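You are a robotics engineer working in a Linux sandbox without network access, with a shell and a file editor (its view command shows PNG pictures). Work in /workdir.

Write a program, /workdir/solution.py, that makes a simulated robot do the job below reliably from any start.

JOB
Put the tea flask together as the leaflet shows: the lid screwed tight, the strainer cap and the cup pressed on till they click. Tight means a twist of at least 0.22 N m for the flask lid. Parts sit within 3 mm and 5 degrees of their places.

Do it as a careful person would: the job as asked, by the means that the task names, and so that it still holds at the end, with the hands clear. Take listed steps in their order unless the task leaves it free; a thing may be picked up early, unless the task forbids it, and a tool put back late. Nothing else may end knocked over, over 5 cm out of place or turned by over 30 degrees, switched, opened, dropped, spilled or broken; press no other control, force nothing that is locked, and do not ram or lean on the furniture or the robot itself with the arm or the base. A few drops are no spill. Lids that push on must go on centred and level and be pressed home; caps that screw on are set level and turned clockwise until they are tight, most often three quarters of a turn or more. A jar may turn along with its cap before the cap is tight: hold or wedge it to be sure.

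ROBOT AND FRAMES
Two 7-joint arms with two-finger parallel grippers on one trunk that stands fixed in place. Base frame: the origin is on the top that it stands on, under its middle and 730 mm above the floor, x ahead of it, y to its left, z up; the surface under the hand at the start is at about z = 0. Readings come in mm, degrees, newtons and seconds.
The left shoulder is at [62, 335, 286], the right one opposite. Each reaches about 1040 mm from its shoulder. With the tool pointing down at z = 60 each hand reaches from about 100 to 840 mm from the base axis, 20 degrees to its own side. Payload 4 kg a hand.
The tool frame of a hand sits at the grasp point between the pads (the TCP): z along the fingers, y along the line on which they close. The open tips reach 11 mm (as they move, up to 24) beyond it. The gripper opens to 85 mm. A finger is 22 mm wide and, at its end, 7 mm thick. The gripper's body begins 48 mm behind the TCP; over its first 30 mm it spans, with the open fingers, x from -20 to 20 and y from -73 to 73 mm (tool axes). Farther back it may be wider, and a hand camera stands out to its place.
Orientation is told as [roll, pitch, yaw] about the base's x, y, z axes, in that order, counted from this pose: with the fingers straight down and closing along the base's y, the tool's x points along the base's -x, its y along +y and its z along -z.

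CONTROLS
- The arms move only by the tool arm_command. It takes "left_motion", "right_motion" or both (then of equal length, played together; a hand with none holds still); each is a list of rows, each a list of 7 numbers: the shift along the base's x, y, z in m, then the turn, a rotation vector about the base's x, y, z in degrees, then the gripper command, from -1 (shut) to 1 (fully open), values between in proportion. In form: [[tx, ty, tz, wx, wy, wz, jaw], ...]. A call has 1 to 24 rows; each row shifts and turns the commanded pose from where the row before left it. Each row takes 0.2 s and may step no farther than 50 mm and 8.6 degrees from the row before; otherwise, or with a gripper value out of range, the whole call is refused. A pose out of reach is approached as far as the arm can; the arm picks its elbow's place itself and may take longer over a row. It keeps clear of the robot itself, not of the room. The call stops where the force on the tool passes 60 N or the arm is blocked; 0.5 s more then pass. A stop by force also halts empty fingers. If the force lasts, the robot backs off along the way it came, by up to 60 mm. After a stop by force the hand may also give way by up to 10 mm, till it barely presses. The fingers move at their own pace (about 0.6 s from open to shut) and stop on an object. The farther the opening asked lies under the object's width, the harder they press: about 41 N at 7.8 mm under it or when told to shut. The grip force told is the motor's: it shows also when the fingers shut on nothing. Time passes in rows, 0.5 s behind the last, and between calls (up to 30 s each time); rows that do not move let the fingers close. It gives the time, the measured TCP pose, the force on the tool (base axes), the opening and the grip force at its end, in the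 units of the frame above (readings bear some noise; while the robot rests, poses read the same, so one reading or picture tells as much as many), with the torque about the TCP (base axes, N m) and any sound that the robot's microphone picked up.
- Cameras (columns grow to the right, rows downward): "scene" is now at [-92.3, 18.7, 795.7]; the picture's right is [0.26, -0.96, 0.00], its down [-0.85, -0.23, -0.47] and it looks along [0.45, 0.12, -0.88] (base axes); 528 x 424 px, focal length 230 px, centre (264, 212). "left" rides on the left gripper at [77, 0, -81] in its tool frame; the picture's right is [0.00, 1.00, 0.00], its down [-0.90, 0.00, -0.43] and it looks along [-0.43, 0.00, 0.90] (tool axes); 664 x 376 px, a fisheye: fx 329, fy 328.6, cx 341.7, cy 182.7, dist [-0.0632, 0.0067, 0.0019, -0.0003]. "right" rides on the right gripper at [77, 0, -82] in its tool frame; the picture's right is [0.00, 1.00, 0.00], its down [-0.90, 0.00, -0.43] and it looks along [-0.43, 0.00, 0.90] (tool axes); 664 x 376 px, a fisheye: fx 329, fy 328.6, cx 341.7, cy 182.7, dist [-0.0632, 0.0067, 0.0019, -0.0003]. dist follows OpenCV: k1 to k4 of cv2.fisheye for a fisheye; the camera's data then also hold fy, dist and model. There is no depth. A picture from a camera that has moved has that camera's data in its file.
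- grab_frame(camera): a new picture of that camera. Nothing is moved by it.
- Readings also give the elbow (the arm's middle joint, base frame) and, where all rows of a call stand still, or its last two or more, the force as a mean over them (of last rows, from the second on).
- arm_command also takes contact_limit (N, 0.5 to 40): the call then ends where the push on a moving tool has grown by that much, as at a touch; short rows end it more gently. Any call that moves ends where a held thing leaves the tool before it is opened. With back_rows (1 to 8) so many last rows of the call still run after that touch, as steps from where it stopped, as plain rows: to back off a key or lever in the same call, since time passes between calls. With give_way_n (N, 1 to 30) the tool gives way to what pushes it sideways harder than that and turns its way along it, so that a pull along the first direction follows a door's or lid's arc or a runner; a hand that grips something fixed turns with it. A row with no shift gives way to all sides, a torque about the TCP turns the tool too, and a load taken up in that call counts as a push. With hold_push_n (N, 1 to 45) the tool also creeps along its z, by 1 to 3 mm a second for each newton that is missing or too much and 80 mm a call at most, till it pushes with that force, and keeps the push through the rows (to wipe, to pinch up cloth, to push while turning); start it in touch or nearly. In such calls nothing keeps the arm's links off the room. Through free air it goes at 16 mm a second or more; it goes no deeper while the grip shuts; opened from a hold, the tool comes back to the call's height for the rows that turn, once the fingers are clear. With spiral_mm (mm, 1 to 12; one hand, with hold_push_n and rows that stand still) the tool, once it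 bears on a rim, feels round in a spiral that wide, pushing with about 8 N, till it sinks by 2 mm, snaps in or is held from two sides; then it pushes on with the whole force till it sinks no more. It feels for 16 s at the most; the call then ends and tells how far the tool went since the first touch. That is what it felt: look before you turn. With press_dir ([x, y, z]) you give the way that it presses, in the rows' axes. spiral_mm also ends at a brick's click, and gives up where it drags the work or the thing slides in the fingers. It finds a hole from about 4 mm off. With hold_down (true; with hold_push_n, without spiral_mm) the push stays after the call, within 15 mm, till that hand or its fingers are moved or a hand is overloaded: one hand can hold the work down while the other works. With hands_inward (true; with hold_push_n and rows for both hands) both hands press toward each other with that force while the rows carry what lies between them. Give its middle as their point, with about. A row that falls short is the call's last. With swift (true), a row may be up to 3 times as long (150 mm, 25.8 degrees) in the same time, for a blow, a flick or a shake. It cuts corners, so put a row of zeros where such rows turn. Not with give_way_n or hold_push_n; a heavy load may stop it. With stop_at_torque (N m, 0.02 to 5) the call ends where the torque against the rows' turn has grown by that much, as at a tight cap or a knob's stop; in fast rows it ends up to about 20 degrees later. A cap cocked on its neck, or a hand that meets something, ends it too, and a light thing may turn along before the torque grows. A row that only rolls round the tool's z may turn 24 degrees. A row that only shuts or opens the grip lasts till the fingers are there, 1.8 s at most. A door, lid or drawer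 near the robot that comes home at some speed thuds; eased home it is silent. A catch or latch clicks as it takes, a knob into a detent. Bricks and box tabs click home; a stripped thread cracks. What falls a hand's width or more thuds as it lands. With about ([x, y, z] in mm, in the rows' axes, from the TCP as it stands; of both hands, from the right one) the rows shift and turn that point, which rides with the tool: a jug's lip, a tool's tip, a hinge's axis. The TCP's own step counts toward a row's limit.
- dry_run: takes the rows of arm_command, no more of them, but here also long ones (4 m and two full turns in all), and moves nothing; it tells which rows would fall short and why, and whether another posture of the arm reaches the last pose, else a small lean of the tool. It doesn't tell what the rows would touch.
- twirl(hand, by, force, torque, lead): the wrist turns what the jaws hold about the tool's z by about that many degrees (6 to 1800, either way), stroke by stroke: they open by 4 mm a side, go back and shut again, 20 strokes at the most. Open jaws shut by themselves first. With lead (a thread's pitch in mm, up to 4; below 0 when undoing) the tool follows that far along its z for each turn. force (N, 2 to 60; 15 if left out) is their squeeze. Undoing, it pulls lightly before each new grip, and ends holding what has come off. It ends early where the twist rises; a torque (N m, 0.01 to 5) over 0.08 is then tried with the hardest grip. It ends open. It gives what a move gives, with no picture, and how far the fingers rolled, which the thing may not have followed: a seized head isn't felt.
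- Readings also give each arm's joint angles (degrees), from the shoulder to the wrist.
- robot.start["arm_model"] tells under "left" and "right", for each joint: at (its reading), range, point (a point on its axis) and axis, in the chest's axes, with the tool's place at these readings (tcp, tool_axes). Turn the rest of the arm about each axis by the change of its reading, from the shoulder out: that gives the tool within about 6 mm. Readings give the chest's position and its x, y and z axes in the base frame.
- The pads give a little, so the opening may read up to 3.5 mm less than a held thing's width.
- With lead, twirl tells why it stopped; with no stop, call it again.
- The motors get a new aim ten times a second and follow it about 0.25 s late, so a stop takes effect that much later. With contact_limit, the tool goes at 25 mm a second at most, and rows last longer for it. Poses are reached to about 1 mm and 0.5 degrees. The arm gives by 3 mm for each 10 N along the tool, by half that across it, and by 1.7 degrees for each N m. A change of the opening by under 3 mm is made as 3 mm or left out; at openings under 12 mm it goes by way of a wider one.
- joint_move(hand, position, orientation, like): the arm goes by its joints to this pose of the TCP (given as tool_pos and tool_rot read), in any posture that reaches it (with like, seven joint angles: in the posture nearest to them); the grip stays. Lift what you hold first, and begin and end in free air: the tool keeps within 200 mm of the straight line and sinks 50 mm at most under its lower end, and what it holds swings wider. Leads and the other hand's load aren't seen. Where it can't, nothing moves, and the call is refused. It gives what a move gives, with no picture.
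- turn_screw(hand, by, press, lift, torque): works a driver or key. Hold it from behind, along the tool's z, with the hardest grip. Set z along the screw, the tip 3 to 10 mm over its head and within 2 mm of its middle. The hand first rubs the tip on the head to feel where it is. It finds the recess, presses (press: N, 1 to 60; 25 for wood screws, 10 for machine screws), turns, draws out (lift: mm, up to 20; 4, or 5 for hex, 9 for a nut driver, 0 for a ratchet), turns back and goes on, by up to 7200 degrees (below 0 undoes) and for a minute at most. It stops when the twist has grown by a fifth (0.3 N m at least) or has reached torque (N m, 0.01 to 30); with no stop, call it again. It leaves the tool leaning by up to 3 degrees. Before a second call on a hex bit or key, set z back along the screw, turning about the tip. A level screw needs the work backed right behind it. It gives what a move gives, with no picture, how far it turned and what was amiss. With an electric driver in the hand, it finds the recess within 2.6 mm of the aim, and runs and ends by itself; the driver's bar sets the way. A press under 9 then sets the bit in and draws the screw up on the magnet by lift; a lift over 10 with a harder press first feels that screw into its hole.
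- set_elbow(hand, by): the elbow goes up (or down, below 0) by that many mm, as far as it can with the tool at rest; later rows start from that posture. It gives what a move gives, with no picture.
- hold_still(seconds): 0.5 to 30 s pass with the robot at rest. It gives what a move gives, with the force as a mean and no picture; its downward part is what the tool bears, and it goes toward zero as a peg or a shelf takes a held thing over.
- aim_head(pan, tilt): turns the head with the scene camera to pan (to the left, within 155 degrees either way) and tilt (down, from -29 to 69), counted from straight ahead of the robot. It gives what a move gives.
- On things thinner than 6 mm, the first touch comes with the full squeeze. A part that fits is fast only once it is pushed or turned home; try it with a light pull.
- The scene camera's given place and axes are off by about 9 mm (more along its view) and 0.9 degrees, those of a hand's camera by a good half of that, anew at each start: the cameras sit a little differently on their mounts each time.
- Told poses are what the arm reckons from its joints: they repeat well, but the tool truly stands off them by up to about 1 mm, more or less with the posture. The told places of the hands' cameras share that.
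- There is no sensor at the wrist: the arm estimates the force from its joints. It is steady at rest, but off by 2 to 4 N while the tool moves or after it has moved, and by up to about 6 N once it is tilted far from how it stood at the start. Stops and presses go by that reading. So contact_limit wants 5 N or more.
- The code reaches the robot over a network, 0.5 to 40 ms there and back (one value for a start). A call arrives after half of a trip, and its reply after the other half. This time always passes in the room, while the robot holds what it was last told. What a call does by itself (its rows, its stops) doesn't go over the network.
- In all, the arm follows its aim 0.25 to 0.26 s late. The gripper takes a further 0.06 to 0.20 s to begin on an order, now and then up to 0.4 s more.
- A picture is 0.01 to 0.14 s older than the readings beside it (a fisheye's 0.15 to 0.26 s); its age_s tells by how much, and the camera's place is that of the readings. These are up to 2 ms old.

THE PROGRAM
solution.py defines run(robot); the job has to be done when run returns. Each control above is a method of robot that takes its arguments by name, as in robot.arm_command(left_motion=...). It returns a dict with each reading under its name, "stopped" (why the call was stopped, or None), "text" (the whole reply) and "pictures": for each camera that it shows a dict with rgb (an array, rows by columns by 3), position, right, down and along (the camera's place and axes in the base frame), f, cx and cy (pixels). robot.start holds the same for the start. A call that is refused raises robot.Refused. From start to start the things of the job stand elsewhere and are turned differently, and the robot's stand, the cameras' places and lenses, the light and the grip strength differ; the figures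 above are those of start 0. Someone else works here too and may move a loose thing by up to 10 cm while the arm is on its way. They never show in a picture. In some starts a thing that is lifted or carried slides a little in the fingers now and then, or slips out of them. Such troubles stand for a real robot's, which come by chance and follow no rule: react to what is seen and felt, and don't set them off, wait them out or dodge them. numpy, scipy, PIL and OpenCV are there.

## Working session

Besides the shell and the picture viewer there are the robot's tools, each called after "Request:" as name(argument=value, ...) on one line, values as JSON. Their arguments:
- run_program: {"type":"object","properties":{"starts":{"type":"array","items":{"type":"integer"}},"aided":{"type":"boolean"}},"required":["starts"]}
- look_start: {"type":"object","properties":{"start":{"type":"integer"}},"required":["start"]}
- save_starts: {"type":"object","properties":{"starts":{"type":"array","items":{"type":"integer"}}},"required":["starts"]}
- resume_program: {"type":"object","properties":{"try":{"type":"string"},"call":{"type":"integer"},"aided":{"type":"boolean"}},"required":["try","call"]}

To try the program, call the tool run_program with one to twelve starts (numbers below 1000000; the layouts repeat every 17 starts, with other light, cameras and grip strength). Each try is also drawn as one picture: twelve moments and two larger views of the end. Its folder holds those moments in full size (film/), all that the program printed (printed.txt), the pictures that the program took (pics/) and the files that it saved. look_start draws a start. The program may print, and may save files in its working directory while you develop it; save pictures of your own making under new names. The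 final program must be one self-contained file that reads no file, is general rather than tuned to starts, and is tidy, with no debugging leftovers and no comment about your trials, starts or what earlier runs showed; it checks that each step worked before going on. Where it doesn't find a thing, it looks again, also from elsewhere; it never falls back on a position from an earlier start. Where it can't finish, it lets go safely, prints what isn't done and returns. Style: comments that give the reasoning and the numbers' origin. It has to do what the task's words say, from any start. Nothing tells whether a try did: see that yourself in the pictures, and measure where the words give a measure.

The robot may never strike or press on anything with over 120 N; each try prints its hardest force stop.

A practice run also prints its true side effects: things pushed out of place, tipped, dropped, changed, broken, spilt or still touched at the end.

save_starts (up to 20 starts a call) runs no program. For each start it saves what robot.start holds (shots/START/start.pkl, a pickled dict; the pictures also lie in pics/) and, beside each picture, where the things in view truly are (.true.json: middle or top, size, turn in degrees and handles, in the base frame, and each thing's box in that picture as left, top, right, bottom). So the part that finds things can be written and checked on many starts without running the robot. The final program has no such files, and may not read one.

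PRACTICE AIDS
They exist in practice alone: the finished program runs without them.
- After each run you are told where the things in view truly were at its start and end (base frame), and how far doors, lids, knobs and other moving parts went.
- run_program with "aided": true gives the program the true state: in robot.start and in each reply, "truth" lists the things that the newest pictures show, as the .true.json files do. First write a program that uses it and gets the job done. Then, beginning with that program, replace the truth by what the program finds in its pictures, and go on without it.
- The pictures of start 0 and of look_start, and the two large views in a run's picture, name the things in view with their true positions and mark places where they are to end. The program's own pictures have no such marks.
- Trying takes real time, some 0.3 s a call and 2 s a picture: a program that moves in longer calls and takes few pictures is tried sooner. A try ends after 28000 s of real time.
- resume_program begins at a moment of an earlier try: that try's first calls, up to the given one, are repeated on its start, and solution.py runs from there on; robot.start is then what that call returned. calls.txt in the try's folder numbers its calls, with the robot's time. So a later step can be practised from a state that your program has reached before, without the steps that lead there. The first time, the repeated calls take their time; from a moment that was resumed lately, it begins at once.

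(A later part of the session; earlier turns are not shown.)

```bash
cd /workdir/dev && cat m3b_fallen.py m4_room.py
```

```text
# ------------------------------------------------------------------------------------------
# Seeing a part that has fallen over
# ------------------------------------------------------------------------------------------
# The parts tall enough to topple, as cylinders (radius, from, to) along the axis from the middle.
SHAPES = {STRAINER: [(17.6, -32.5, 22.5), (21.0, 22.5, 32.5)], LID: [(25.5, -26.5, 26.5)], CUP: [(29.0, -20.0, 20.0)]}
Fallen = namedtuple("Fallen", "middle axis proof")      # the axis runs from the part's foot to its top


def resting_height(part, lying):
    """The height of a part's middle; a lying strainer rests on its flange and its bottom's edge."""
    return (part.radius + part.waist / 2) / 2 if lying else part.height / 2


def silhouette(part, middles, axis, eye):
    """Points on a part's silhouette and the tangents there, for each of these places of its middle."""
    ahead = (eye - middles) @ axis
    towards = eye - middles - ahead[:, None] * axis
    towards /= np.linalg.norm(towards, axis=1, keepdims=True)
    aside, shape, found = np.cross(axis, towards), SHAPES[part], []
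    for radius, low, high in shape:
        for along, side in product(np.linspace(low + 3.0, high - 3.0, 2 + int((high - low) / 12.0)), (-1, 1)):
            found.append((along * axis + side * radius * aside, 0 * aside + axis))
        for along, outward in ((low, -1), (high, 1)):
            if along != shape[0][2] or outward < 0 or len(shape) == 1:
                # An end turned to the eye shows its far arc against the table, else its near one.
                hidden = (outward * (ahead - along) > 0) & (along in (shape[0][1], shape[-1][2]))
                bulge = np.where(hidden[:, None], -towards, towards)
                for cos, sin, _ in map(heading, np.linspace(-64.0, 64.0, 5)):
                    found.append((along * axis + radius * (cos * bulge + sin * aside), cos * aside - sin * bulge))
    offsets, tangents = np.transpose(found, (1, 2, 0, 3))
    return middles[:, None] + offsets, tangents


def edge_field(view, look, blur):
    """Each pixel's edge as a vector at twice its angle, so that its sign drops out; at most 1 long."""
    down, right = np.gradient(cv2.GaussianBlur(view.channels @ np.float32(look.mix), (0, 0), 0.8) / look.faint)
    field = np.dstack([down * down - right * right, -2 * right * down]) / (right * right + down * down + 1.0)[..., None]
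    return cv2.GaussianBlur(field, (0, 0), blur)


def fallen_proofs(part, views, middles, axes, blur):
    """How well the silhouette shows, up to 1, for each axis and each place of the middle."""
    total, chances = np.zeros((2, len(axes), len(middles)))
    for view in views:
        field = edge_field(view, TEAL if part is CUP else METAL, blur)
        for number, axis in enumerate(axes):
            points, tangents = silhouette(part, middles, axis, view.eye)
            pixels = view.project(points)
            right, down = np.moveaxis(view.project(points + tangents) - pixels, -1, 0)
            edges, free = view.sample(pixels, field)
            match = (edges[..., 0] * (right * right - down * down) + edges[..., 1] * 2 * right * down)
            total[number] += np.mean(free * match / (right * right + down * down + 1e-9), axis=1)
            chances[number] += np.mean(free, axis=1)
    return total / np.maximum(chances, 0.6 * len(views))


def level_grid(around, reach, pitch, height):
    span = np.arange(-reach, reach + 0.1, pitch)
    return np.array([[around[0] + x, around[1] + y, height] for x in span for y in span])


def find_fallen(part, views, around, reach, doubts):
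    """The likeliest ways in which a part lies on its side or stands on its head near a place.

    Doubts tells, for places and axes, how much of the proof something else would explain.
    """
    found = []
    for axes in ([heading(angle) for angle in range(0, 360, 15)], [-UP]):
        middles = level_grid(around, reach, 5.0, resting_height(part, lying=len(axes) > 1))
        doubt = doubts(middles, axes)
        proofs = fallen_proofs(part, views, middles, axes, 2.0) - doubt
        for _ in range(3):
            number, best = np.unravel_index(proofs.argmax(), proofs.shape)
            proofs[:, np.linalg.norm(middles - middles[best], axis=1) < 25.0] = -9.0
            turns = np.add.outer([0.0, 180.0], np.arange(-12.0, 13.0, 3.0)).ravel() if len(axes) > 1 else [0.0]
            near = level_grid(middles[best], 10.0, 1.0, middles[best, 2])
            turned = Rotation.from_rotvec(np.outer(turns, UP), degrees=True).apply(axes[number])
            fine = fallen_proofs(part, views, near, turned, 0.6)
            number, nearest = np.unravel_index(fine.argmax(), fine.shape)
            found.append(Fallen(near[nearest], turned[number], fine.max() - doubt[best]))
    return sorted(found, key=lambda fallen: -fallen.proof)


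def open_end(part, views, fallen):
    """Turns a lying lid's or cup's axis the right way round: its open end, the foot, looks darker."""
    def shade(way):
        view = max(views, key=lambda view: (view.eye - fallen.middle) @ way)
        disc = [way * part.height / 2 + part.radius * (across * np.cross(way, UP) + up * UP)
                for across in np.linspace(-0.6, 0.6, 9) for up in (0.0, 0.2, 0.4, 0.6)]
        table = [way * (part.height / 2 + 45.0) + across * np.cross(way, UP) for across in np.linspace(-40, 40, 36)]
        light = view.sample(view.project(fallen.middle + np.array([disc, table])))[0][..., 0]
        return np.subtract(*np.median(light, axis=1))

    return fallen.axis if shade(-fallen.axis) < shade(fallen.axis) else -fallen.axis


# ------------------------------------------------------------------------------------------
# Keeping clear
# ------------------------------------------------------------------------------------------
# What stands on the table as part of the robot, measured in the hand cameras' pictures.
ROBOT_POSTS = [(0, 0, 48, 36), (0, 0, 40, 90), (60, 330, 50, 340), (60, -330, 50, 340)]  # x y r top
PLATE_MIDDLE, PLATE_HALF = np.array([-13.0, 0.0, 98.0]), np.array([87.0, 27.0, 10.0])
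POLE = np.linspace([0.0, 0.0, 108.0], [-160.0, 0.0, 750.0], 34)    # the head's pole, radius 20
CRUISE = 250.0      # at this TCP height every carried part clears the flask's top by over 15
AMPLE = 25.0        # more clearance than this earns a pose or a route nothing
TWISTS = np.arange(-130.0, 131.0, 10.0)     # farther from mid range the elbow swings out
LEANS = (0.0, -9.0, 9.0, -17.0, 17.0, -25.0, 25.0)   # close to a shoulder the tool has to lean
# Rests for the left hand (mirrored for the right), ever farther out of the way. The last is
# needed only for work on that side, where there is then table and no wall.
RESTS = [(340.0, 240.0, 420.0), (280.0, 330.0, 420.0), (180.0, 330.0, 410.0), (150.0, 560.0, 420.0)]


def plate_distance(points):
    return np.linalg.norm(np.maximum(np.abs(points - PLATE_MIDDLE) - PLATE_HALF, 0.0), axis=-1)


class Room:
    """What the hands have to keep clear of, and routes that do so."""

    def __init__(self, arms):
        self.arms = arms
        self.places = {}             # part -> the middle of its foot, while it stands on the table
        self.flask_top = FLASK.height
        self.clutter = np.zeros((0, 2))     # the table's cells that other things stand on

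    def other(self, arm):
        return self.arms[1] if arm is self.arms[0] else self.arms[0]

    def note_clutter(self, views, around, reach):
        """Takes over the footprints seen round a place, except those of the parts themselves."""
        cells = footprints(views, around, reach)
        for part, foot in self.places.items():
            cells = cells[np.linalg.norm(cells - foot[:2], axis=1) > part.radius + 22.0]
        self.clutter = np.vstack([self.clutter[np.abs(self.clutter - around[:2]).max(axis=1) > reach], cells])

    def bare(self, places):
        """How far the table is bare round each of these places."""
        things = [post[:3] for post in ROBOT_POSTS] + [(*cell, 0.0) for cell in self.clutter]
        things = np.array(things + [(*foot[:2], part.radius) for part, foot in self.places.items()])
        return (np.linalg.norm(places[:, None, :2] - things[:, :2], axis=-1) - things[:, 2]).min(axis=1)

    def clearance(self, arm, poses, opening=None, but=None, other_at=None):
        """The least gap at each pose; minus infinity where the arm cannot reach.

        The part named by but is left out. The other arm counts only if other_at gives its poses.
        """
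        centres, radii = arm.balls(poses, arm.opening if opening is None else opening)
        posts = list(ROBOT_POSTS)
        for part, foot in self.places.items():
            if part is not but:
                posts.append((*foot[:2], max(part.radius, 29.5 * (part is FLASK)),
                              self.flask_top if part is FLASK else part.height))
        posts = np.array(posts, float)
        aside = np.linalg.norm(centres[..., None, :2] - posts[:, :2], axis=-1) - posts[:, 2]
        above = centres[..., None, 2] - posts[:, 3]
        gaps = [np.where(above > 0, np.hypot(np.maximum(aside, 0.0), above), aside).min(axis=-1),
                plate_distance(centres), cKDTree(POLE).query(centres)[0] - 20.0]
        if len(self.clutter):
            # Footprints come out 10 too wide and tell no height: cups end at 100, and the leaflet
            # leans back by 1 in 3. Being unsure, they count less than what is known to be in the way.
            loose = cKDTree(self.clutter).query(centres[..., :2])[0] + 10.0 - radii
            loose += np.maximum(centres[..., 2] - 100.0, 0.0) / 3.0
            gaps.append(np.maximum(loose, 9.0 + loose / 4.0) + radii)
        if other_at is not None:
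            others, sizes = self.other(arm).balls(other_at, 85.0)
            others, sizes = others.reshape(-1, 3), np.tile(sizes, len(other_at))
            for size in np.unique(sizes):
                gaps.append(cKDTree(others[sizes == size]).query(centres)[0] - size)
        gap = (np.min(gaps, axis=0) - radii).min(axis=1)
        return np.where(arm.posture(poses).reachable, gap, -np.inf)

    def route(self, arm, goal):
        """Stations to the goal: the simplest way that is clear enough, else the clearest, or None."""
        start, other_at = arm.pose, self.other(arm).pose[None]
        short = np.linalg.norm((goal - start)[:2]) < 100.0
        ways = [[goal]] if short and min(start[2], goal[2]) >= 140.0 else []
        # Mast and shoulders stand at the back, so a detour leads forward, or else upward.
        for height, forward in product((max(start[2], goal[2], CRUISE), CRUISE, 330.0, 420.0), (0.0, 110.0, 220.0)):
            rise, sink = start.copy(), goal.copy()
            rise[2], sink[2] = max(start[2], height), max(goal[2], height)
            rise[4] = np.clip(rise[4], LEANS[-2], LEANS[-1])     # leaning more, the wrist cannot rise far
            ways.append([rise, (rise + sink) / 2 + [forward, 0, 0, 0, 0], sink, goal])
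        ends = self.clearance(arm, np.array([start, goal]), other_at=other_at)
        wanted = min(AMPLE, *ends[np.isfinite(ends)] - 1.0) if np.isfinite(ends).any() else AMPLE
        best, best_gap = None, -np.inf
        for way in ways:
            poses = np.vstack([between(a, b, 20.0, 8.0) for a, b in zip([start, *way], way)])
            gaps = self.clearance(arm, poses, other_at=other_at)
            gap = gaps[np.argmax(np.isfinite(gaps)):].min()    # it may begin outside the margins
            if gap > best_gap:
                best, best_gap = way, gap
            if gap >= wanted:
                break
        return best if best_gap > min(wanted, 0.0) - 10.0 else None

    def go(self, arm, goal, roughly):
        way = self.route(arm, goal)
        if way is None:
            raise Trouble(f"the {arm.side} hand has no way to {np.round(goal[:3])}")
        arm.move(*way, step=45.0 if arm.load is None else 25.0, roughly=roughly)

    def travel(self, arm, goal, roughly=False):
        """Goes to the goal in a good posture.

        While the upper arm stands upright, its roll and the shoulder's turn can wind up against
        each other till one meets its stop. A joint move undoes that; as it may swing the tool
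        about, it is made high over everything on the table.
        """
        arm.raise_elbow()
        if abs(arm.reading("joint angles")[2]) > 75.0:
            print("  unroll", arm.side, arm.reading("joint angles"))  # DEV
            self.go(arm, arm.aloft(), roughly=True)
            arm.unroll()
            print("  unrolled", arm.reading("joint angles"))  # DEV
        self.go(arm, goal, roughly)

    def make_way(self, arm, points):
        """Takes the other hand out of the way of this one's work above these points."""
        idle = self.other(arm)
        work = np.vstack([aimed_poses(arm, np.array([*point[:2], height]), 0.0)[::4]
                          for point in points for height in (60.0, 200.0, 340.0)])
        spots = [[x, y * idle.sign, z, idle.easy_yaw((x, y * idle.sign)), 0.0] for x, y, z in RESTS]
        poses = np.array([idle.pose, *spots])
        choice = np.argmax(np.minimum(self.clearance(idle, poses, other_at=work), 40.0))
        if choice > 0:
            self.travel(idle, poses[choice], roughly=True)


def aimed_poses(arm, point, back, pitches=(0.0,)):
    """Poses round the wrist's range whose tool axis meets the point, back mm beyond the TCP."""
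    poses = np.array([[0.0, 0.0, 0.0, arm.easy_yaw(point) + twist, pitch]
                      for pitch in pitches for twist in TWISTS])
    poses[:, :3] = point - back * tool_axes(poses)[:, :, 2]
    return poses
```

```bash
cd /workdir/dev && cat m5_job.py
```

```text
# ------------------------------------------------------------------------------------------
# The job
# ------------------------------------------------------------------------------------------
# A look round from 400 up takes in a circle of over 300, so these cover all that the hands reach.
LOOKOUTS = np.array([(420.0, -150.0, 0.0), (420.0, 150.0, 0.0), (250.0, 620.0, 0.0), (250.0, -620.0, 0.0)])
WHOLE_TABLE = np.array([400.0, 0.0, 0.0]), 900.0
MOVED = 130.0       # someone may move a thing by up to 100
# Lid and cup go on from 1 off, about what the aim is good to. A part that lands on a rim is
# lifted and tried again round the aim, first to either side in turn.
AIMS = [np.zeros(3), *(1.2 * heading(angle) for angle in (0, 120, 240)),
        *(2.0 * heading(angle) for angle in (60, 180, 300))]
DEV_STOP = []  # DEV
SWING = 45.0        # leaning so far, the hand's camera still clears the table by 10
TIGHT = 0.26        # N m: the 0.22 asked for, and the scatter of a mean of six readings


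def open_for(part):
    return min(85.0, part.width + 20.0)


def about_middle(part, middles, yaws, pitches):
    """Poses that hold a part's middle 11 behind the fingertips, which so clear the table at any lean."""
    poses = np.column_stack([column.ravel() for column in np.broadcast_arrays(*middles.T, yaws, pitches)])
    return backed(poses, tip_reach(part.waist) - 11.0)


def clear_of_mast(foot, part):
    """The shift that takes a part out from under the mast's plate, which overhangs the table."""
    away = (foot - np.clip(foot, PLATE_MIDDLE - PLATE_HALF, PLATE_MIDDLE + PLATE_HALF)) * [1, 1, 0]
    distance = np.linalg.norm(away) + 1e-6
    return away / distance * max(0.0, part.radius + 14.0 - distance)


class Job:
    def __init__(self, robot):
        self.link = Link(robot)
        self.arms = [Arm(self.link, side) for side in ("left", "right")]
        self.room = Room(self.arms)
        self.eyes = Eyes(self.link)
        self.edges = dict(EDGES)     # the flask's change as parts go on
        self.middle = None           # of the parts as they first stood
        self.overview = []           # pictures from high over it
        self.flask_seen_by = None    # each arm has its own small error, so each measures for itself
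        self.placed, self.fitted = [], []
        self.free_twists = []

    # -- finding things -------------------------------------------------------------------

    def best_pose(self, arm, poses, yaw, **options):
        """The clearest of the poses; among clear ones the most upright and nearest to yaw."""
        gaps = self.room.clearance(arm, poses, **options)
        scores = np.minimum(gaps, AMPLE) - 0.5 * np.abs(poses[:, 4]) - 0.08 * np.abs(poses[:, 3] - yaw)
        if not np.isfinite(scores.max()):
            raise Trouble(f"the {arm.side} hand does not reach {np.round(poses[0, :2])}")
        return poses[np.argmax(scores)]

    def nearer_arm(self, point):
        return self.arms[0] if point[1] > 0 else self.arms[1]

    def look(self, arm):
        """A picture; with a load also a check of it, as it may have slid or slipped out."""
        view = self.eyes.look(arm)
        if arm.load is not None:
            if arm.reading("width") < arm.load.part.width - 4.0:
                raise Slipped(f"the {arm.load.part.name} slipped out of the fingers")
            self.eyes.follow_load(arm, view)
        return view

    def look_round(self, arm, point, heights):
        """Pictures of the point from three sides, which also show how the camera sits."""
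        self.room.make_way(arm, [point])
        poses = np.vstack([aimed_poses(arm, np.array([*point[:2], height - 120.0]), 120.0, LEANS)
                           for height in heights])
        middle = arm.easy_yaw(point)
        views = []
        for twist in np.array([110.0, 0.0, -110.0]) * (1 if arm.pose[3] > middle else -1):
            self.room.travel(arm, self.best_pose(arm, poses, middle + twist), roughly=True)
            views.append(self.look(arm))
        return views

    def locate(self, part, views, around, reach):
        """Notes where a part stands on the table, if the pictures show it."""
        taken = [place for other, place in self.room.places.items() if other is not part]
        foot = self.eyes.find(self.edges[part], views, around, reach, taken)
        if foot is not None:
            self.room.places[part] = foot * [1, 1, 0]
        return foot is not None

    def survey(self):
        """Finds all parts: each hand looks round from where it starts, then one from over the parts."""
        def locate_missing():
            for part in (CUP, RING, CAP, STRAINER, LID, FLASK):     # the plainest to see come first
                if part not in self.room.places:
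                    self.locate(part, views, *WHOLE_TABLE)

        views = [self.look(arm) for arm in self.arms]
        for arm in self.arms:
            views += self.look_round(arm, arm.aloft(), [400.0])
        locate_missing()
        for lookout in LOOKOUTS:
            if len(self.room.places) < len(EDGES):
                views = self.look_round(self.nearer_arm(lookout), lookout, [400.0])
                locate_missing()
        if FLASK not in self.room.places:
            raise Trouble("the flask is nowhere to be seen")
        self.middle = np.median(list(self.room.places.values()), axis=0)
        views = self.overview = self.look_round(self.nearer_arm(self.middle), self.middle, [340.0, 400.0])
        for part, place in list(self.room.places.items()):
            self.locate(part, views, place, MOVED)
        locate_missing()

    def seek(self, part, around):
        """Looks for a part that is not where it was: from over that place, then from elsewhere."""
        if part is not FLASK:
            self.room.places.pop(part, None)
        for point in (around, *sorted(LOOKOUTS, key=lambda lookout: np.linalg.norm(lookout - around))):
            arm = next((arm for arm in self.arms if arm.load), self.nearer_arm(point))
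            if self.locate(part, self.look_round(arm, point, [340.0, 400.0]), around, 400.0):
                return
        raise Lost(f"the {part.name} is nowhere to be seen standing on the table")

    def inspect(self, arm, part):
        """Measures from close by where a part stands, and what stands round it."""
        for _ in range(4):
            before = self.room.places[part]
            height = self.room.flask_top + 100.0 if part is FLASK else 200.0
            views = self.look_round(arm, before, [height, height + 40.0, height + 80.0])
            if not self.locate(part, views, before, MOVED):
                self.seek(part, before)
            elif np.linalg.norm(self.room.places[part] - before) < 15.0:
                break
        else:
            raise Trouble(f"the {part.name} is not found in one place twice")
        for other, place in list(self.room.places.items()):
            if other not in (part, FLASK) and np.linalg.norm(place - before) < 150.0:
                self.locate(other, views, place, 30.0)
        self.room.note_clutter(self.overview + views, before, 200.0)
        if part is FLASK:
            self.flask_seen_by = arm

    def still_there(self, arm, part):
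        """Whether one picture shows the part where it was measured; by itself it is good to 3 or so."""
        foot = self.eyes.find(self.edges[part], [self.look(arm)], self.room.places[part], 14.0)
        return foot is not None and np.linalg.norm(foot - self.room.places[part]) < 4.0

    # -- taking a part up -----------------------------------------------------------------

    def placings(self, arm, load):
        """The poses that would set this load on the flask, and their clearance."""
        foot = self.room.places[FLASK]
        poses = np.array([load.upright_pose(foot + load.part.seat * UP, arm.easy_yaw(foot) + twist)
                          for twist in TWISTS])
        above = poses.copy()
        above[:, 2] = CRUISE
        return poses, np.minimum(self.room.clearance(arm, poses, but=FLASK),
                                 self.room.clearance(arm, above, but=FLASK))

    def grasp(self, arm, part):
        """The best pose to take the part with this hand, and its score."""
        foot = self.room.places[part]
        poses = aimed_poses(arm, foot + (part.tips + 4.0) * UP, tip_reach(part.width) - 4.0, LEANS)
        poses[:, 2] += 11.0 * np.abs(np.sin(np.radians(poses[:, 4])))   # a leaning tip's low corner
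        gaps = np.min([self.room.clearance(arm, backed(poses, by), open_for(part), but=part)
                       for by in (0.0, 30.0, 60.0)], axis=0)
        lifted = poses.copy()
        lifted[:, 2] = CRUISE
        scores = (np.where(arm.posture(lifted).reachable, np.minimum(gaps, 18.0), -np.inf)
                  - 0.4 * np.abs(poses[:, 4]) - 0.015 * np.abs(poses[:, 3] - arm.easy_yaw(foot))
                  - 0.006 * (np.linalg.norm(foot - arm.shoulder)
                             + np.linalg.norm(self.room.places[FLASK] - arm.shoulder)))
        for lean in LEANS:      # the lean stays as it is all the way to the flask
            chosen = poses[:, 4] == lean
            pose = poses[chosen][0]
            load = Load(part, (foot - pose[:3]) @ tool_axes(pose), UP @ tool_axes(pose))
            scores[chosen] += min(self.placings(arm, load)[1].max(), 18.0)
        return poses[np.argmax(scores)], scores.max() + 1.0 * (arm is self.flask_seen_by)

    def fetch(self, part):
        """Takes the part up; returns the arm that holds it."""
        if part not in self.room.places:
            self.seek(part, self.room.places[FLASK])
        arm = max(self.arms, key=lambda arm: self.grasp(arm, part)[1])
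        self.room.make_way(arm, [self.room.places[part], self.room.places[FLASK]])
        if arm is not self.flask_seen_by:
            self.inspect(arm, FLASK)
        self.inspect(arm, part)
        foot, (pose, score) = self.room.places[part], self.grasp(arm, part)
        if not np.isfinite(score):
            raise Trouble(f"the {arm.side} hand does not reach the {part.name}")
        self.room.travel(arm, backed(pose, 55.0))
        if not self.still_there(arm, part):
            raise Trouble(f"the {part.name} is no longer where it was")
        arm.grip(open_for(part))
        arm.move(backed(pose, part.height - part.tips + 8.0))
        if arm.feel(pose, 8.0) or abs(arm.grip(0.0) - part.width) > 2.5:
            raise Trouble(f"the hand missed the {part.name}")
        position, axes = arm.measured()
        arm.load = Load(part, (foot - position) @ axes * [1, 0, 1], UP @ axes)   # the jaws centre it
        arm.load.origin = self.room.places.pop(part), pose[3]
        self.look(arm)
        drawn = arm.shifted(8.0 * UP + clear_of_mast(foot, part))
        arm.move(arm.shifted(8.0 * UP), drawn, drawn + [0, 0, 60.0, 0, 0], step=20.0)
        self.look(arm)
        return arm

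    def let_go(self, arm):
        arm.grip(min(85.0, arm.load.part.width + 14.0))
        arm.load = None
        arm.back_off(55.0)
        arm.grip(85.0)

    def put_back(self, arm):
        """Stands the load where it was taken from."""
        part, (foot, yaw) = arm.load.part, arm.load.origin
        foot = foot + clear_of_mast(foot, part)
        self.room.travel(arm, arm.load.upright_pose(foot + 15.0 * UP, yaw))
        arm.feel(arm.load.upright_pose(foot - 15.0 * UP, yaw))
        self.let_go(arm)
        self.room.places[part] = foot

    # -- standing a fallen part up --------------------------------------------------------

    def fallen_grasp(self, arm, part, middle, axis):
        """The best pose to take a fallen part across its waist with this hand, and its clearance."""
        yaws = arm.easy_yaw(middle) + TWISTS
        if axis[2] == 0.0:
            yaws = np.degrees(np.arctan2(axis[1], axis[0])) + np.arange(-360.0, 541.0, 180.0)
        poses = about_middle(part, middle, *np.meshgrid(yaws, LEANS))
        gaps = np.min([self.room.clearance(arm, backed(poses, by), part.waist + 20.0) for by in (0.0, 30.0, 60.0)], axis=0)
        best = np.argmax(np.minimum(gaps, 18.0) - 0.2 * np.abs(poses[:, 4])
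                         - 0.015 * np.abs(poses[:, 3] - arm.easy_yaw(middle)))
        return poses[best], min(gaps[best], 18.0)

    def grip_waist(self, arm, part, middle, axis):
        if not part.waist - 3.5 < arm.grip(0.0) < part.width + 2.5:
            raise Trouble(f"the hand missed the fallen {part.name}")
        position, axes = arm.measured()
        arm.load = Load(part, (middle - part.height / 2 * axis - position) @ axes * [1, 0, 1], axis @ axes)

    def turning_place(self, arm, part):
        """A pose near the parts' middle from which the hand can swing to both sides, and its clearance."""
        span = np.arange(-250.0, 251.0, 25.0)
        places = np.array([self.middle + [x, y, 25.0] for x in span for y in span])
        room = self.room.bare(places)
        poses = np.array([[*place, arm.easy_yaw(place) + twist, 0.0] for twist in TWISTS[::2]
                          for place in places[room >= min(55.0, room.max())]])
        gaps = np.min([self.room.clearance(arm, about_middle(part, poses[:, :3], poses[:, 3], pitch), part.waist + 14.0)
                       for pitch in np.linspace(-SWING, SWING, 5)], axis=0)
        best = np.argmax(np.minimum(gaps, AMPLE) - 0.02 * np.linalg.norm(poses[:, :3] - self.middle, axis=1))
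        return poses[best], min(gaps[best], AMPLE)

    def stand_up(self, part, middle, axis):
        """Turns a fallen part upright at a free place, a quarter turn at a time.

        Each time the jaws open round the resting part, swing to one side, take it again and
        swing with it to the other.
        """
        def resting(tilt):
            lying = round(tilt / 90.0) % 2
            return place + UP * ((part.radius + part.waist / 2) / 2 if lying else part.height / 2)

        def set_down(tilt, swing_to):
            pose = about_middle(part, resting(tilt), yaw, arm.pose[4])[0]
            if not arm.feel(pose - [0, 0, 12.0, 0, 0]):
                raise Trouble(f"the {part.name} met no table")
            arm.grip(part.waist + 14.0)
            arm.load = None
            arm.move(*about_middle(part, resting(tilt), yaw, np.linspace(arm.pose[4], swing_to, 7)))

        plans = [(arm, *self.fallen_grasp(arm, part, middle, axis), *self.turning_place(arm, part)) for arm in self.arms]
        arm, pose, gap, turning, _ = max(plans, key=lambda plan: 2.0 * plan[2] + plan[4]
                                         - 0.01 * np.linalg.norm(middle - plan[0].shoulder))
        print("  stand up", [(p[0].side, *p[1:]) for p in plans], arm.side)  # DEV
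        if gap < -3.0:
            raise Lost(f"the fallen {part.name} lies where no hand can take it")
        place, yaw = turning[:3] * [1, 1, 0], turning[3]
        tilt = np.degrees(np.arctan2(axis @ heading(pose[3]), axis[2]))     # about the closing line
        self.room.make_way(arm, [middle, place - 150.0 * heading(yaw), place + 150.0 * heading(yaw)])
        self.room.travel(arm, backed(pose, 60.0))
        arm.grip(part.waist + 20.0)
        arm.move(backed(pose, 45.0))
        if arm.feel(pose, 8.0):
            raise Trouble(f"the hand missed the fallen {part.name}")
        self.grip_waist(arm, part, middle, axis)
        self.room.travel(arm, about_middle(part, resting(tilt) + 50.0 * UP, yaw, arm.pose[4])[0])
        lean = np.copysign(SWING, tilt)
        while abs(tilt) > SWING:
            set_down(tilt, lean)
            self.grip_waist(arm, part, resting(tilt), heading(tilt) @ [UP, heading(yaw), 0 * UP])
            tilt -= 2 * lean
            arm.move(*about_middle(part, place + 52.0 * UP, yaw, np.linspace(lean, -lean, 7)), step=20.0, turn=5.0)
            if DEV_STOP and DEV_STOP.pop(): break  # DEV
        set_down(tilt, 0.0)
        arm.back_off(70.0)
        arm.grip(85.0)
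        self.room.places[part] = place
        return heading(tilt) @ [UP, heading(yaw), 0 * UP]  # DEV

    # -- putting it on the flask ----------------------------------------------------------

    def over_flask(self, arm, choose_pose):
        """Goes to cruising height over a pose at the flask, and makes sure that the flask is still there."""
        for _ in range(3):
            pose = choose_pose()
            self.room.travel(arm, np.array([*pose[:2], CRUISE, *pose[3:]]))
            if self.still_there(arm, FLASK):
                return pose
            self.inspect(arm, FLASK)
        raise Trouble("the flask is not found in one place twice")

    def press_home(self, arm):
        """Pushes harder step by step till the part clicks; tells whether it did."""
        for force in (18.0, 26.0, 33.0, 39.0, 45.0):
            arm.push(force)
            print("  push", force, arm.reading("ft_force"), self.link.sounds)  # DEV
            if self.link.clicked():
                break
        arm.push(2.0)       # opened under load, the hand would spring forward
        return self.link.clicked()

    def set_on(self, arm):
        """Lowers the load on to the flask by feel, and lets go once it is down."""
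        def placing():
            poses, gaps = self.placings(arm, arm.load)
            twists = np.abs(poses[:, 3] - arm.easy_yaw(self.room.places[FLASK]))
            return poses[np.argmax(np.minimum(gaps, AMPLE) - 0.02 * twists)]

        part, yaw = arm.load.part, self.over_flask(arm, placing)[3]
        self.link.sounds.clear()
        for offset in AIMS:
            aim = self.room.places[FLASK] + offset
            arm.move(arm.load.upright_pose(aim + (part.entry + 14.0) * UP, yaw), step=25.0)
            self.look(arm)
            arm.move(arm.load.upright_pose(aim + (part.entry + 5.0) * UP, yaw))
            touched = arm.feel(arm.load.upright_pose(aim + (part.seat - 10.0) * UP, yaw))
            self.look(arm)
            position, axes = arm.measured()
            height = (position + axes @ arm.load.foot)[2]
            print("  down", offset, touched, round(height, 1), self.link.sounds)  # DEV
            if not touched:
                raise Trouble(f"the {part.name} met no flask")
            # The cap is pressed as it is held, since the fingertips then bear on its disc.
            if height < part.on and (part is not CAP or self.press_home(arm)):
                self.let_go(arm)
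                return height
            arm.back_off(max(part.entry + 8.0 - height, 10.0))
        self.put_back(arm)      # it may have tipped in the jaws, and a new grip sets that right
        self.flask_seen_by = None
        raise Trouble(f"the {part.name} does not go on")

    def press_cup(self, arm):
        """Presses the cup home with the shut fingertips; in the jaws it would only slide."""
        def pressing():
            top = self.room.places[FLASK] + (CUP.home + CUP.height) * UP
            poses = aimed_poses(arm, top, tip_reach(0.0), LEANS[:3])
            return self.best_pose(arm, poses, arm.pose[3], opening=0.0, but=FLASK)

        pose = self.over_flask(arm, pressing)
        arm.grip(0.0)
        arm.move(backed(pose, self.room.flask_top - CUP.home - CUP.height + 5.0), step=25.0)
        clicked = arm.feel(backed(pose, -5.0)) and self.press_home(arm)
        arm.back_off(55.0)
        arm.grip(85.0)
        if not clicked:
            raise Trouble("the cup does not click")

    def tighten(self, arm):
        """Screws the lid down in half turns till the flask itself turns on the table.

        Pressed down with 42 N the flask slips only at about 0.4 N m, which is then the lid's
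        twist. The twist reading is off by as much with the posture, so it is compared with that
        of the strokes in which the lid still ran free.
        """
        def stroke_start(arm):
            foot = self.room.places[FLASK]
            return np.array([*foot[:2], LID.seat + LID.height - 27.0, arm.easy_yaw(foot) + 90.0, 0.0])

        def room_to_turn(arm):
            sweep = stroke_start(arm) - np.outer(np.arange(0.0, 181.0, 10.0), [0, 0, 0, 1, 0])
            return min(AMPLE, self.room.clearance(arm, sweep, 66.0, but=FLASK).min())

        arm = max([arm, self.room.other(arm)], key=room_to_turn)
        self.room.make_way(arm, [self.room.places[FLASK]])
        pose = self.over_flask(arm, lambda: stroke_start(arm))
        lowest, tight = LID.home + LID.height - 27.0, 0
        arm.grip(70.0)
        arm.move(backed(pose, 50.0))
        for stroke in range(9):
            arm.move(backed(pose, 6.0), pose, step=20.0, turn=20.0)
            if abs(arm.grip(0.0) - LID.width) > 2.5:
                raise Trouble("the hand missed the lid on the flask")
            force = 12.0 if stroke < 2 else 42.0        # lightly till the thread has taken
            arm.push(force)
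            arm.push(force, -150.0)
            twists = []
            for _ in range(6):
                arm.push(force, -4.0)
                twists.append(arm.reading("moment")[2])
            print("  stroke", stroke, np.round(arm.measured()[0], 1), round(np.mean(twists), 2), self.link.sounds)  # DEV
            if stroke > 2 and np.mean(twists) > np.mean(self.free_twists) + TIGHT:
                tight += 1
            elif stroke in (2, 3) and len(self.free_twists) < 2:
                self.free_twists.append(np.mean(twists))
            arm.push(2.0)       # opened under load, the hand would spring forward
            arm.grip(66.0)
            arm.back_off(10.0 if stroke < 2 else 20.0)
            # The flask walks a little as it turns, and the lid sinks by its 4 mm pitch.
            self.room.places[FLASK][:2] = pose[:2] = arm.pose[:2]
            pose[2] = max(pose[2] - 1.9, lowest)
            if tight == 2:
                break
        arm.move(backed(arm.pose, 70.0), step=20.0)
        arm.grip(85.0)
        if not tight:
            raise Trouble("the lid does not come tight")
        return arm

    def seen_on_flask(self, arm, part):
        """By how much the part is seen to stand over its home, or None; measures the flask anew."""
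        top = max(FLASK.height, part.home + part.height)
        views = self.look_round(arm, self.room.places[FLASK], [top + 80.0, top + 120.0, top + 160.0])
        around = self.room.places[FLASK] + part.home * UP
        foot = self.eyes.find(FITTED_EDGES[part], views, around, MOVED, firmness=ALOFT)
        print("  seen", part.name, foot is not None and np.round(foot - around, 1))  # DEV
        if foot is None or abs(foot[2] - part.home) > 20.0:
            return None
        self.edges[FLASK], self.room.flask_top = flask_edges(part, foot[2]), top
        self.room.places[FLASK] = foot * [1, 1, 0]
        self.flask_seen_by = arm if self.locate(FLASK, views, self.room.places[FLASK], 14.0) else None
        return foot[2] - part.home

    def fit(self, part):
        """One part from the table to its home, going on from where an earlier attempt got to."""
        arm = next((arm for arm in self.arms if arm.load), self.flask_seen_by or self.nearer_arm(self.room.places[FLASK]))
        if part not in self.placed:
            arm = arm if arm.load else self.fetch(part)
            height = self.set_on(arm)
            self.placed.append(part)
            self.edges[FLASK] = flask_edges(part, part.seat)
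            self.room.flask_top = max(self.room.flask_top, height + part.height)
        if part is CUP:
            self.press_cup(arm)
        if part is LID:
            arm = self.tighten(arm)
        proud = self.seen_on_flask(arm, part)
        # Ring and strainer may hang a little, as cap and lid will push them home.
        if proud is None or proud > (18.0 if part in (RING, STRAINER) else 3.0):
            raise Trouble(f"the {part.name} is not seen at its place on the flask")
        self.fitted.append(part)

    def recover(self, trouble):
        """Brings the hands up and clear after a step that failed."""
        for arm in self.arms:
            lost = arm.load is not None and arm.reading("width") < arm.load.part.width - 4.0
            lost = lost or (arm.load is not None and isinstance(trouble, Slipped))
            part, under = arm.load and arm.load.part, arm.pose[:3] * [1, 1, 0]
            if lost:
                arm.load = None
            elif arm.load is None and arm.reading("width") > 5.0:
                arm.grip(min(85.0, max(arm.opening, arm.reading("width") + 14.0)))
            if arm.pose[2] < 200.0:
                arm.back_off(70.0)
            if arm.load is None and arm.opening < 85.0:
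                arm.grip(85.0)
            if lost:
                self.seek(part, under)

    def assemble(self):
        self.survey()
        for part in ORDER:
            for attempts_left in range(5, -1, -1):
                try:
                    self.fit(part)
                    break
                except Trouble as trouble:
                    if not attempts_left or isinstance(trouble, Lost):
                        raise
                    print(f"Trying again: {trouble}.")
                    self.recover(trouble)


def run(robot):
    job = Job(robot)
    try:
        job.assemble()
        print("The flask is put together.")
    except Trouble as trouble:
        left = ", ".join(part.name for part in ORDER if part not in job.fitted)
        print(f"Not done: {trouble}. Still to be fitted: {left}.")
```

```bash
cd /workdir/dev && cat logger.py occ.py fdata.py ftest.py drop.py topple.py sum.sh crop.py show.py ed.py bl.py; ls /workdir/runs
```

```text
# ---- development only: logs pictures, and compares with the truth where there is one ----
import json, sys, time
NAMES={'tea flask':FLASK,'seal ring':RING,'tea strainer':STRAINER,'strainer cap':CAP,'flask lid':LID,'flask cup':CUP}
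np.set_printoptions(precision=1,suppress=True,linewidth=170)
_print=print; _f=open('log.txt','w') if 'dev' not in __import__('os').listdir('.') else None
def print(*a):
    if _f: _print(*a,file=_f,flush=True)
    if not str(a[0]).startswith(' ') and a[1:2]!=('t',) or str(a[0]).strip().startswith(('MOVED','heard')): _print(*a)
_call=Link.call; TRUTH={}; LAST={}; LOG=[]; JOB=[]
def call(self, control, **a):
    r=_call(self,control,**a); LAST['r']=r
    for l in r['text'].splitlines():
        if l.startswith('heard') and 'snap' not in l: print('   ',l,self.reply['clock'],tags()[0][:4])
    if r.get('stopped') and 'contact_limit' not in a: print('    STOP',control,r['stopped'][:110],self.reply['clock'],tags()[0][:4])
    return r
Link.call=call
def tags():
    fr=sys._getframe(2); t=[]; part=None
    while fr is not None:
        if isinstance(fr.f_locals.get('self'),Job):
            if fr.f_code.co_name not in('look','assemble'): t.append(fr.f_code.co_name)
            JOB[:]=[fr.f_locals['self']]
            if part is None and isinstance(fr.f_locals.get('part'),Part): part=fr.f_locals['part'].name
        fr=fr.f_back
    return t,part
_look=Eyes.look
def look(self, arm):
    view=_look(self,arm); r=LAST['r']; t,part=tags(); job=JOB[0]; held=[a.load.part for a in job.arms if a.load]
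    for x in r.get('truth',[]):
        if x['name'] in NAMES:
            p=NAMES[x['name']]; old=TRUTH.get(p)
            if old and p not in job.placed and p not in held and np.abs(np.array(old['centre'])-x['centre']).max()>8 and t[0] not in ('seen_on_flask',) and old['centre'][2]<100 and x['centre'][2]<100:
                print('    MOVED',p.name,old['centre'],'->',x['centre'],'tilt',x['tilt'],'t',self.link.reply['clock'],t[:3])
            TRUTH[p]=x
    p,R=arm.measured(); pic=view.lens; n=view.n=len(LOG); cv2.imwrite(f'v{n:03d}.png',pic['rgb'][:,:,::-1])
    LOG.append(dict(n=n,tag=t,part=part,side=arm.side,tcp=p.tolist(),axes=R.tolist(),width=float(arm.reading('width')),load=arm.load and [arm.load.part.name,arm.load.foot.tolist(),arm.load.axis.tolist()],done=[d.name for d in job.placed],
        cam={k:(v.tolist() if isinstance(v,np.ndarray) else v) for k,v in pic.items() if k!='rgb'},truth=r.get('truth',[]),clock=self.link.reply['clock'],elbows=[a.reading('elbow').tolist() for a in job.arms],q=arm.reading('joint angles').tolist(),
        pose=arm.pose.tolist(),mount=view.mount.error.tolist(),spread=view.mount.spread.tolist(),places={k.name:v.tolist() for k,v in job.room.places.items()}))
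    json.dump(LOG,open('views.json','w'))
    return view
Eyes.look=look
_find=Eyes.find; _measure=measure; SEEN=[]
def measure(*a):
    r=_measure(*a); SEEN.append(r); return r
def find(self, edges, views, around, reach, taken=(), firmness=LEVEL):
    SEEN.clear(); f=_find(self,edges,views,around,reach,taken,firmness); t,_=tags()
    part=next((p for p in ORDER if edges is EDGES[p] or edges is FITTED_EDGES[p]),FLASK); x=TRUTH.get(part)
    ref=np.array([*x['centre'][:2],x['foot_top_z'][0]]) if x else around
    b=sorted(SEEN,key=lambda s:-s.proof); good=[s for s in b if np.linalg.norm((s.foot-ref)[:2])<15]; bad=[s for s in b if np.linalg.norm((s.foot-ref)[:2])>=15 and s.proof>.2]
    print('    find',views[-1].n,'/'.join(t[:2]),part.name,'NONE' if f is None else f-ref,*('%.2f/%d'%(s.proof,len(s.fits)) for s in good[:1]),*('(%.2f/%d %s)'%(s.proof,len(s.fits),s.foot[:2].astype(int)) for s in bad[:1]),'d%.1f'%views[-1].mount.doubt())
    return f
Eyes.find=find
_follow=Eyes.follow_load
def follow_load(self, arm, view):
    first=arm.load.bias is None; old=arm.load.foot.copy(); _follow(self,arm,view); l=arm.load; p,R=arm.measured(); x=TRUTH.get(l.part)
    print('    load',view.n,'step',l.foot-old,*(['bias',l.bias] if first else []),*(['err',l.foot+l.axis*l.part.height/2-(np.array(x['centre'])-p)@R,x['tilt']] if x else []))
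Eyes.follow_load=follow_load
_fit=Job.fit
def fit(self, part):
    print(part.name,'t',self.link.reply['clock']); _fit(self,part)
Job.fit=fit
exec(open('/workdir/dev/fdata.py').read())
def busyness(views,places):
    busy=np.ones(len(places))
    for view in views:
        slope=np.linalg.norm(np.gradient(cv2.GaussianBlur(view.channels,(0,0),1.0),axis=(0,1)),axis=(0,3))
        layer=cv2.GaussianBlur((slope>0.02).astype(np.float32),(0,0),1.5)
        disc=np.array([r*heading(a) for r in (8.,17.,26.) for a in range(0,360,30)])
        e,free=view.sample(view.project(places[:,None]+disc),layer)
        busy=np.where(free.all(1),np.minimum(busy,e.mean(1)),busy)
    return busy
ims=[]
for run in ('032_start37','032_start13','032_start10','032_start5','026_start16','026_start15'):
    V=views('/workdir/runs/'+run); old=[v for v in V if 'survey' in v['tag']]; W=[logged(v,False) for v in old]
    for w in W: w.mount.error=np.array([v for v in V if v['side']==w.v['side']][-1]['mount'])
    P={PARTS[k]:np.array(p) for k,p in V[len(old)]['places'].items()}; mid=np.median(list(P.values()),axis=0)
    T={}
    for v in V:
        for t in v['truth']:
            if 'guest' in t['name'] and 'leaflet' not in t['name']: T[tuple(t['centre'][:2])]=t['name']
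    W=W[-3:]
    print(run,busyness(W,np.array([[*k,25.] for k in T if np.abs(k-mid[:2]).max()<520])).round(2).tolist())
    G=level_grid(mid,450.,6.,25.); b=busyness(W,G).reshape(151,151)[::-1,::-1]
    im=cv2.applyColorMap(cv2.resize((np.clip(b/.5,0,1)*255).astype(np.uint8),(460,460)),cv2.COLORMAP_JET); px=lambda p:(int(230-(p[1]-mid[1])/2),int(230-(p[0]-mid[0])/2))
    for part,f in P.items(): cv2.circle(im,px(f),int(part.radius/2),(255,255,255),2)
    for k in T: cv2.circle(im,px(k),12,(0,0,0),1)
    cv2.putText(im,run,(2,12),0,.5,(255,255,255)); ims.append(im)
cv2.imwrite('/tmp/a.png',grid(ims,3))
import sys,time; A=sys.argv[1:]; sys.argv=sys.argv[:1]; __name__='x'; exec(open('/workdir/dev/show.py').read()); exec(open('/workdir/dev/m3b_fallen.py').read())
np.set_printoptions(precision=1,suppress=True,linewidth=170)
import glob,json
CASES=[]
for f in sorted(glob.glob('/workdir/runs/*/shots.json')):
    for r in json.load(open(f)):
        c=np.array(r['centre']); a=np.array(r['axis'])
        if 'place' not in r: r['place']=[375,117,0] if a[2] else c
        if a[2] and r['tilt']<100: c=np.array(r['place'],float)
        CASES.append((f.split('/')[3],PARTS[r['part']],r['n'],6,c,a))
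CASES+=[('027_start5',STRAINER,59,3,np.array([362.,-19,20]),heading(0)),('027_start3',STRAINER,62,3,np.array([296.,12,33]),-UP),('028_start35',LID,66,3,np.array([469.,-33,26]),heading(0))]
CASES+=[('031_start10',STRAINER,14,6,np.array([284.,784,20]),heading(0)),('031_start5',LID,14,6,np.array([459.,-116,25]),heading(0)),('031_start37',CUP,14,6,np.array([553.,-91,29]),heading(0)),('031_start13',CUP,14,6,np.array([319.,61,29]),heading(0))]
def ang(a): return 'inv' if a[2] else round(np.degrees(np.arctan2(a[1],a[0])))
exec(open('/workdir/dev/fdata.py').read())
for run,part,n,k,c,a in CASES:
    if run=='030_start37': continue
    if run=='028_start35': c=np.array([432.,-38,26])
    V=views('/workdir/runs/'+run); out=[]; old=[logged(v,False) for v in V[8:11]]; first=np.array(list(V[11]['places'].values()))
    if run.startswith('029'): first=np.array(list(V[10]['places'].values()))
    P={PARTS[k]:np.array(p) for k,p in V[n]['places'].items() if k!=part.name}
    def doubts(m,axes):
        d=np.maximum(fallen_proofs(part,old,m,axes,2.0).max(0),0)*(np.linalg.norm(m[:,None,:2]-first[:,:2],axis=-1).min(1)>50)
        for o,p in P.items(): d[np.linalg.norm((m-p)[:,:2],axis=1)<o.radius+12]=1
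        return d
    for j in range(0,k,3):
        W=[logged(v,False) for v in V[n+j:n+j+3]]; t=time.time()
        F=find_fallen(part,W,np.array(V[n+j]['pose'][:3]),(300. if j==0 else 30.),doubts)
        ok=lambda f:np.linalg.norm((f.middle-c)[:2])<12 and bool(f.axis[2])==bool(a[2])
        good=[f for f in F if ok(f)][:1]; bad=[f for f in F if not ok(f)][:1]
        out.append(' '.join(['%.2f %s %s'%(f.proof,(f.middle-c)[:2],ang(f.axis)) for f in good]+['(%.2f %s %s)'%(f.proof,(f.middle-c)[:2].round(),ang(f.axis)) for f in bad])+' %.0fs'%(time.time()-t))
    if part is not STRAINER and not a[2] and good: out.append('end %s'%ang(open_end(part,[logged(v,False) for v in V[n:n+k]],good[0])))
    print(run,part.name,ang(a),' | '.join(out),flush=True)


def run(robot):
    """dev: drops each part from the carry, to learn how they land"""
    job=Job(robot); job.survey(); rng=np.random.default_rng(int(job.room.places[FLASK][0]*10))
    for part in (RING,CAP,CUP,LID,STRAINER):
        try: arm=job.fetch(part)
        except Trouble as e: print(e); job.recover(e); continue
        start=arm.pose.copy(); start[2]=CRUISE; arm.move(start)
        to=job.room.places[FLASK]-start[:3]; to[2]=0; to/=np.linalg.norm(to); step=rng.choice([0,15.,45.])
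        rows=[[*(to*step/1000),0,0,0,-1]]*1+[[*(to*step/1000),0,0,0,min(1,(part.width+10)/42.5-1)]]*2
        if step>20: arm.move(arm.shifted(-to*60))
        job.link.call('arm_command',**{arm.side+'_motion':[[float(x) for x in r] for r in rows]}); arm.adopt_measured_pose(); arm.load=None; arm.grip(85.)
        job.link.call('hold_still',seconds=4)
        job.look_round(arm,arm.pose,[340.,400.]); x=TRUTH[part]
        print('DROP',part.name,'speed',step*5,'at',arm.pose[:2],'->',x['centre'],'tilt',x['tilt'],x['size'])


def run(robot):
    """dev: lays parts down and turns them over, for pictures of fallen parts"""
    job=Job(robot); job.survey(); rng=np.random.default_rng(int(job.room.places[FLASK][0]*10)); rec=[]
    job.room.note_clutter(job.overview,job.middle,450.); mid0=job.middle.copy()
    def shots(part,place,axis):
        arm=job.nearer_arm(place); n=len(LOG)
        job.room.places[part]=place
        job.look_round(arm,place+[rng.uniform(-30,90),rng.uniform(-70,70),0],[340.,400.]); job.look_round(arm,place,[200.,240.,280.]); x=TRUTH[part]
        print('SHOT',part.name,n,place,axis,x['centre'],x['tilt'],x['yaw']); job.room.places.pop(part)
        rec.append(dict(place=place.tolist(),part=part.name,n=n,axis=axis.tolist(),centre=x['centre'],tilt=x['tilt'],yaw=x['yaw'])); json.dump(rec,open('shots.json','w'))
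        return place+UP*(part.height/2 if axis[2] else (part.radius+part.waist/2)/2)
    for part in np.array([STRAINER,LID,CUP,None],object)[:3][rng.permutation(3)]:
        try:
            job.inspect(job.nearer_arm(job.room.places[part]),part); c=job.room.places.pop(part)+UP*part.height/2
            job.middle=mid0+[rng.uniform(-20,20),rng.uniform(-20,20),0]
            DEV_STOP[:]=[True]; a=-job.stand_up(part,c,-UP); a[2]=0.; c=shots(part,job.room.places[part],a)
            job.middle=mid0+[rng.uniform(-20,20),rng.uniform(-20,20),0]
            job.stand_up(part,c,-a); c=shots(part,job.room.places[part],-UP)
            job.stand_up(part,c,-UP); job.inspect(job.nearer_arm(job.room.places[part]),part)
        except Trouble as e: print('TROUBLE',e); return
cd /workdir; for d in runs/$1_*; do echo "== ${d#runs/}: $(grep -E 'down|STOP|stroke [4-9]|NONE|seen |push|Trying|Not done|heard|MOVED' $d/log.txt | grep -v 'find.*seen_on.*[0-9]\]' | sed -E 's/ +down \[[^]]*\] True /v/; s/ +stroke ([0-9]) \[.* ([0-9.]+) *\] /s\1:\2:/; s/ +push ([0-9]+).0 \[[^]]*\]/p\1/; s/ +seen .*(\[| )(-?[0-9.]+) *\]/=\2/; s/ \[\]//; s/ \[.heard: snap.*/!/; s/ +find ([0-9]+) /#\1 /' | cut -c1-110 | tr -s ' ' | tr '\n' ' ' | cut -c1-1200)"; done
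# usage: crop.py run:n:x:y ...   crops round a table point
import sys; A=sys.argv[1:]; sys.argv=sys.argv[:1]; __name__='x'; exec(open('/workdir/dev/show.py').read())
ims=[]
for a in A:
    r,n,x,y=a.split(':'); V=views('/workdir/runs/'+r); v=V[int(n)]; w=logged(v,False)
    im=cv2.resize(w.lens['rgb'][:,:,::-1],None,fx=3,fy=3,interpolation=cv2.INTER_CUBIC); h=150
    c=((w.project(np.array([float(x),float(y),25.]))+.5)*3).astype(int)
    im=cv2.copyMakeBorder(im,h,h,h,h,0)[max(c[1],0):c[1]+2*h,max(c[0],0):c[0]+2*h].copy(); cv2.putText(im,a[:14],(2,12),0,.5,(255,0,0)); ims.append(cv2.resize(im,(2*h,2*h)) if im.size else np.zeros((2*h,2*h,3),np.uint8))
cv2.imwrite('/tmp/a.png',grid(ims,min(4,len(ims))))
# usage: show.py rundir part n1 n2 ... [half=..]  overlays the part at its noted/true place
exec(open('/workdir/dev/vis.py').read()); exec(open('/workdir/dev/ov.py').read())
def logged(v,load=True):
    m=Mount(); m.error=np.array(v['mount']); m.spread=np.array(v['spread']); return mkview(v,m,load)
if __name__=='__main__':
    V=views('/workdir/runs/'+sys.argv[1]); part=PARTS[sys.argv[2]]; ims=[]
    for n in sys.argv[3:]:
        v=V[int(n)]; w=logged(v,False); f=truefoot(v,part); f=np.array(v['places'][part.name]) if f is None else f
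        fit=settle(w,EDGES[part],f); im=overlay(w,part,fit.foot,110,2); cv2.putText(im,'%d %.2f %s'%(v['n'],fit.share,np.round(fit.foot-f,1)),(2,12),0,.5,(255,0,0)); ims.append(im)
    cv2.imwrite('/tmp/a.png',grid(ims,min(3,len(ims))))
def sub(f,a,b,n=1):
    s=open('/workdir/dev/'+f).read(); assert s.count(a)>=1,(f,a); open('/workdir/dev/'+f,'w').write(s.replace(a,b) if n==0 else s.replace(a,b,n))
def swap(f,start,end,new):
    s=open('/workdir/dev/'+f).read(); i=s.index(start); j=s.index(end,i+1); open('/workdir/dev/'+f,'w').write(s[:i]+new+s[j:])
exec(open('/workdir/dev/fdata.py').read())
import collections
D=collections.defaultdict(list)
for run in sorted(glob.glob('/workdir/runs/028_*')+glob.glob('/workdir/runs/026_*')):
    V=views(run)
    for i,v in enumerate(V[:-3]):
        if v['tag'][:2] in (['look_round','inspect'],['look_round','survey']) and i>=8 and V[i+1]['tag']==v['tag']==V[i+2]['tag'] and (i==8 or V[i-1]['tag']!=v['tag']):
            for part in (CUP,LID):
                P=V[i+3]['places'].get(part.name)
                if P is not None and np.linalg.norm(np.array(P[:2])-v['pose'][:2])<(250 if i==8 else 40):
                    W=[logged(x,False) for x in V[i:i+3]]; s=measure(EDGES[part],W,np.array(P),LEVEL)
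                    if len(s.fits)>1: D[part.name,v['tag'][1]].append(min(blemish(w,part,f.foot) for w,f in s.fits))
for k in D: print(k,np.sort(D[k]).round(3).tolist())
for run,part,n,k,c,a in CASES:
    if run=='030_start37': continue
    if run=='028_start35': c=np.array([432.,-38,26])
    V=views('/workdir/runs/'+run); out=[]
    for j in range(0,k,3):
        W=[logged(v,False) for v in V[n+j:n+j+3]]; s=max((measure(EDGES[part],W,g,LEVEL) for g in [c*[1,1,0],*search(EDGES[part],W,c*[1,1,0],40.)[:3]]),key=lambda s:s.proof)
        out.append('%.2f/%d'%(s.proof,len(s.fits))+(' b%.3f'%min(blemish(w,part,f.foot) for w,f in s.fits) if s.fits and part is not STRAINER else ''))
    print(part.name,ang(a),out)
002_start1
003_start0
004_start0
005_start5
006_start5
007_start5
008_start5
009_start5
010_start5
011_start5
012_start5
013_start0
014_start0
015_start0
016_start0
017_start5
018_start5
019_start0
019_start4
020_start0
020_start4
020_start9
021_start11
021_start4
021_start9
022_start18
022_start20
022_start27
022_start29
022_start30
022_start33
023_start20
024_start20
025_start14
025_start2
026_start15
026_start16
026_start2
026_start6
026_start7
026_start8
027_start1
027_start3
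027_start5
027_start6
028_start35
028_start36
028_start37
028_start39
028_start42
028_start44
028_start46
028_start47
029_start13
029_start37
030_start13
030_start37
030_start5
030_start9
031_start10
031_start13
031_start37
031_start5
032_start10
032_start13
032_start37
032_start5
```

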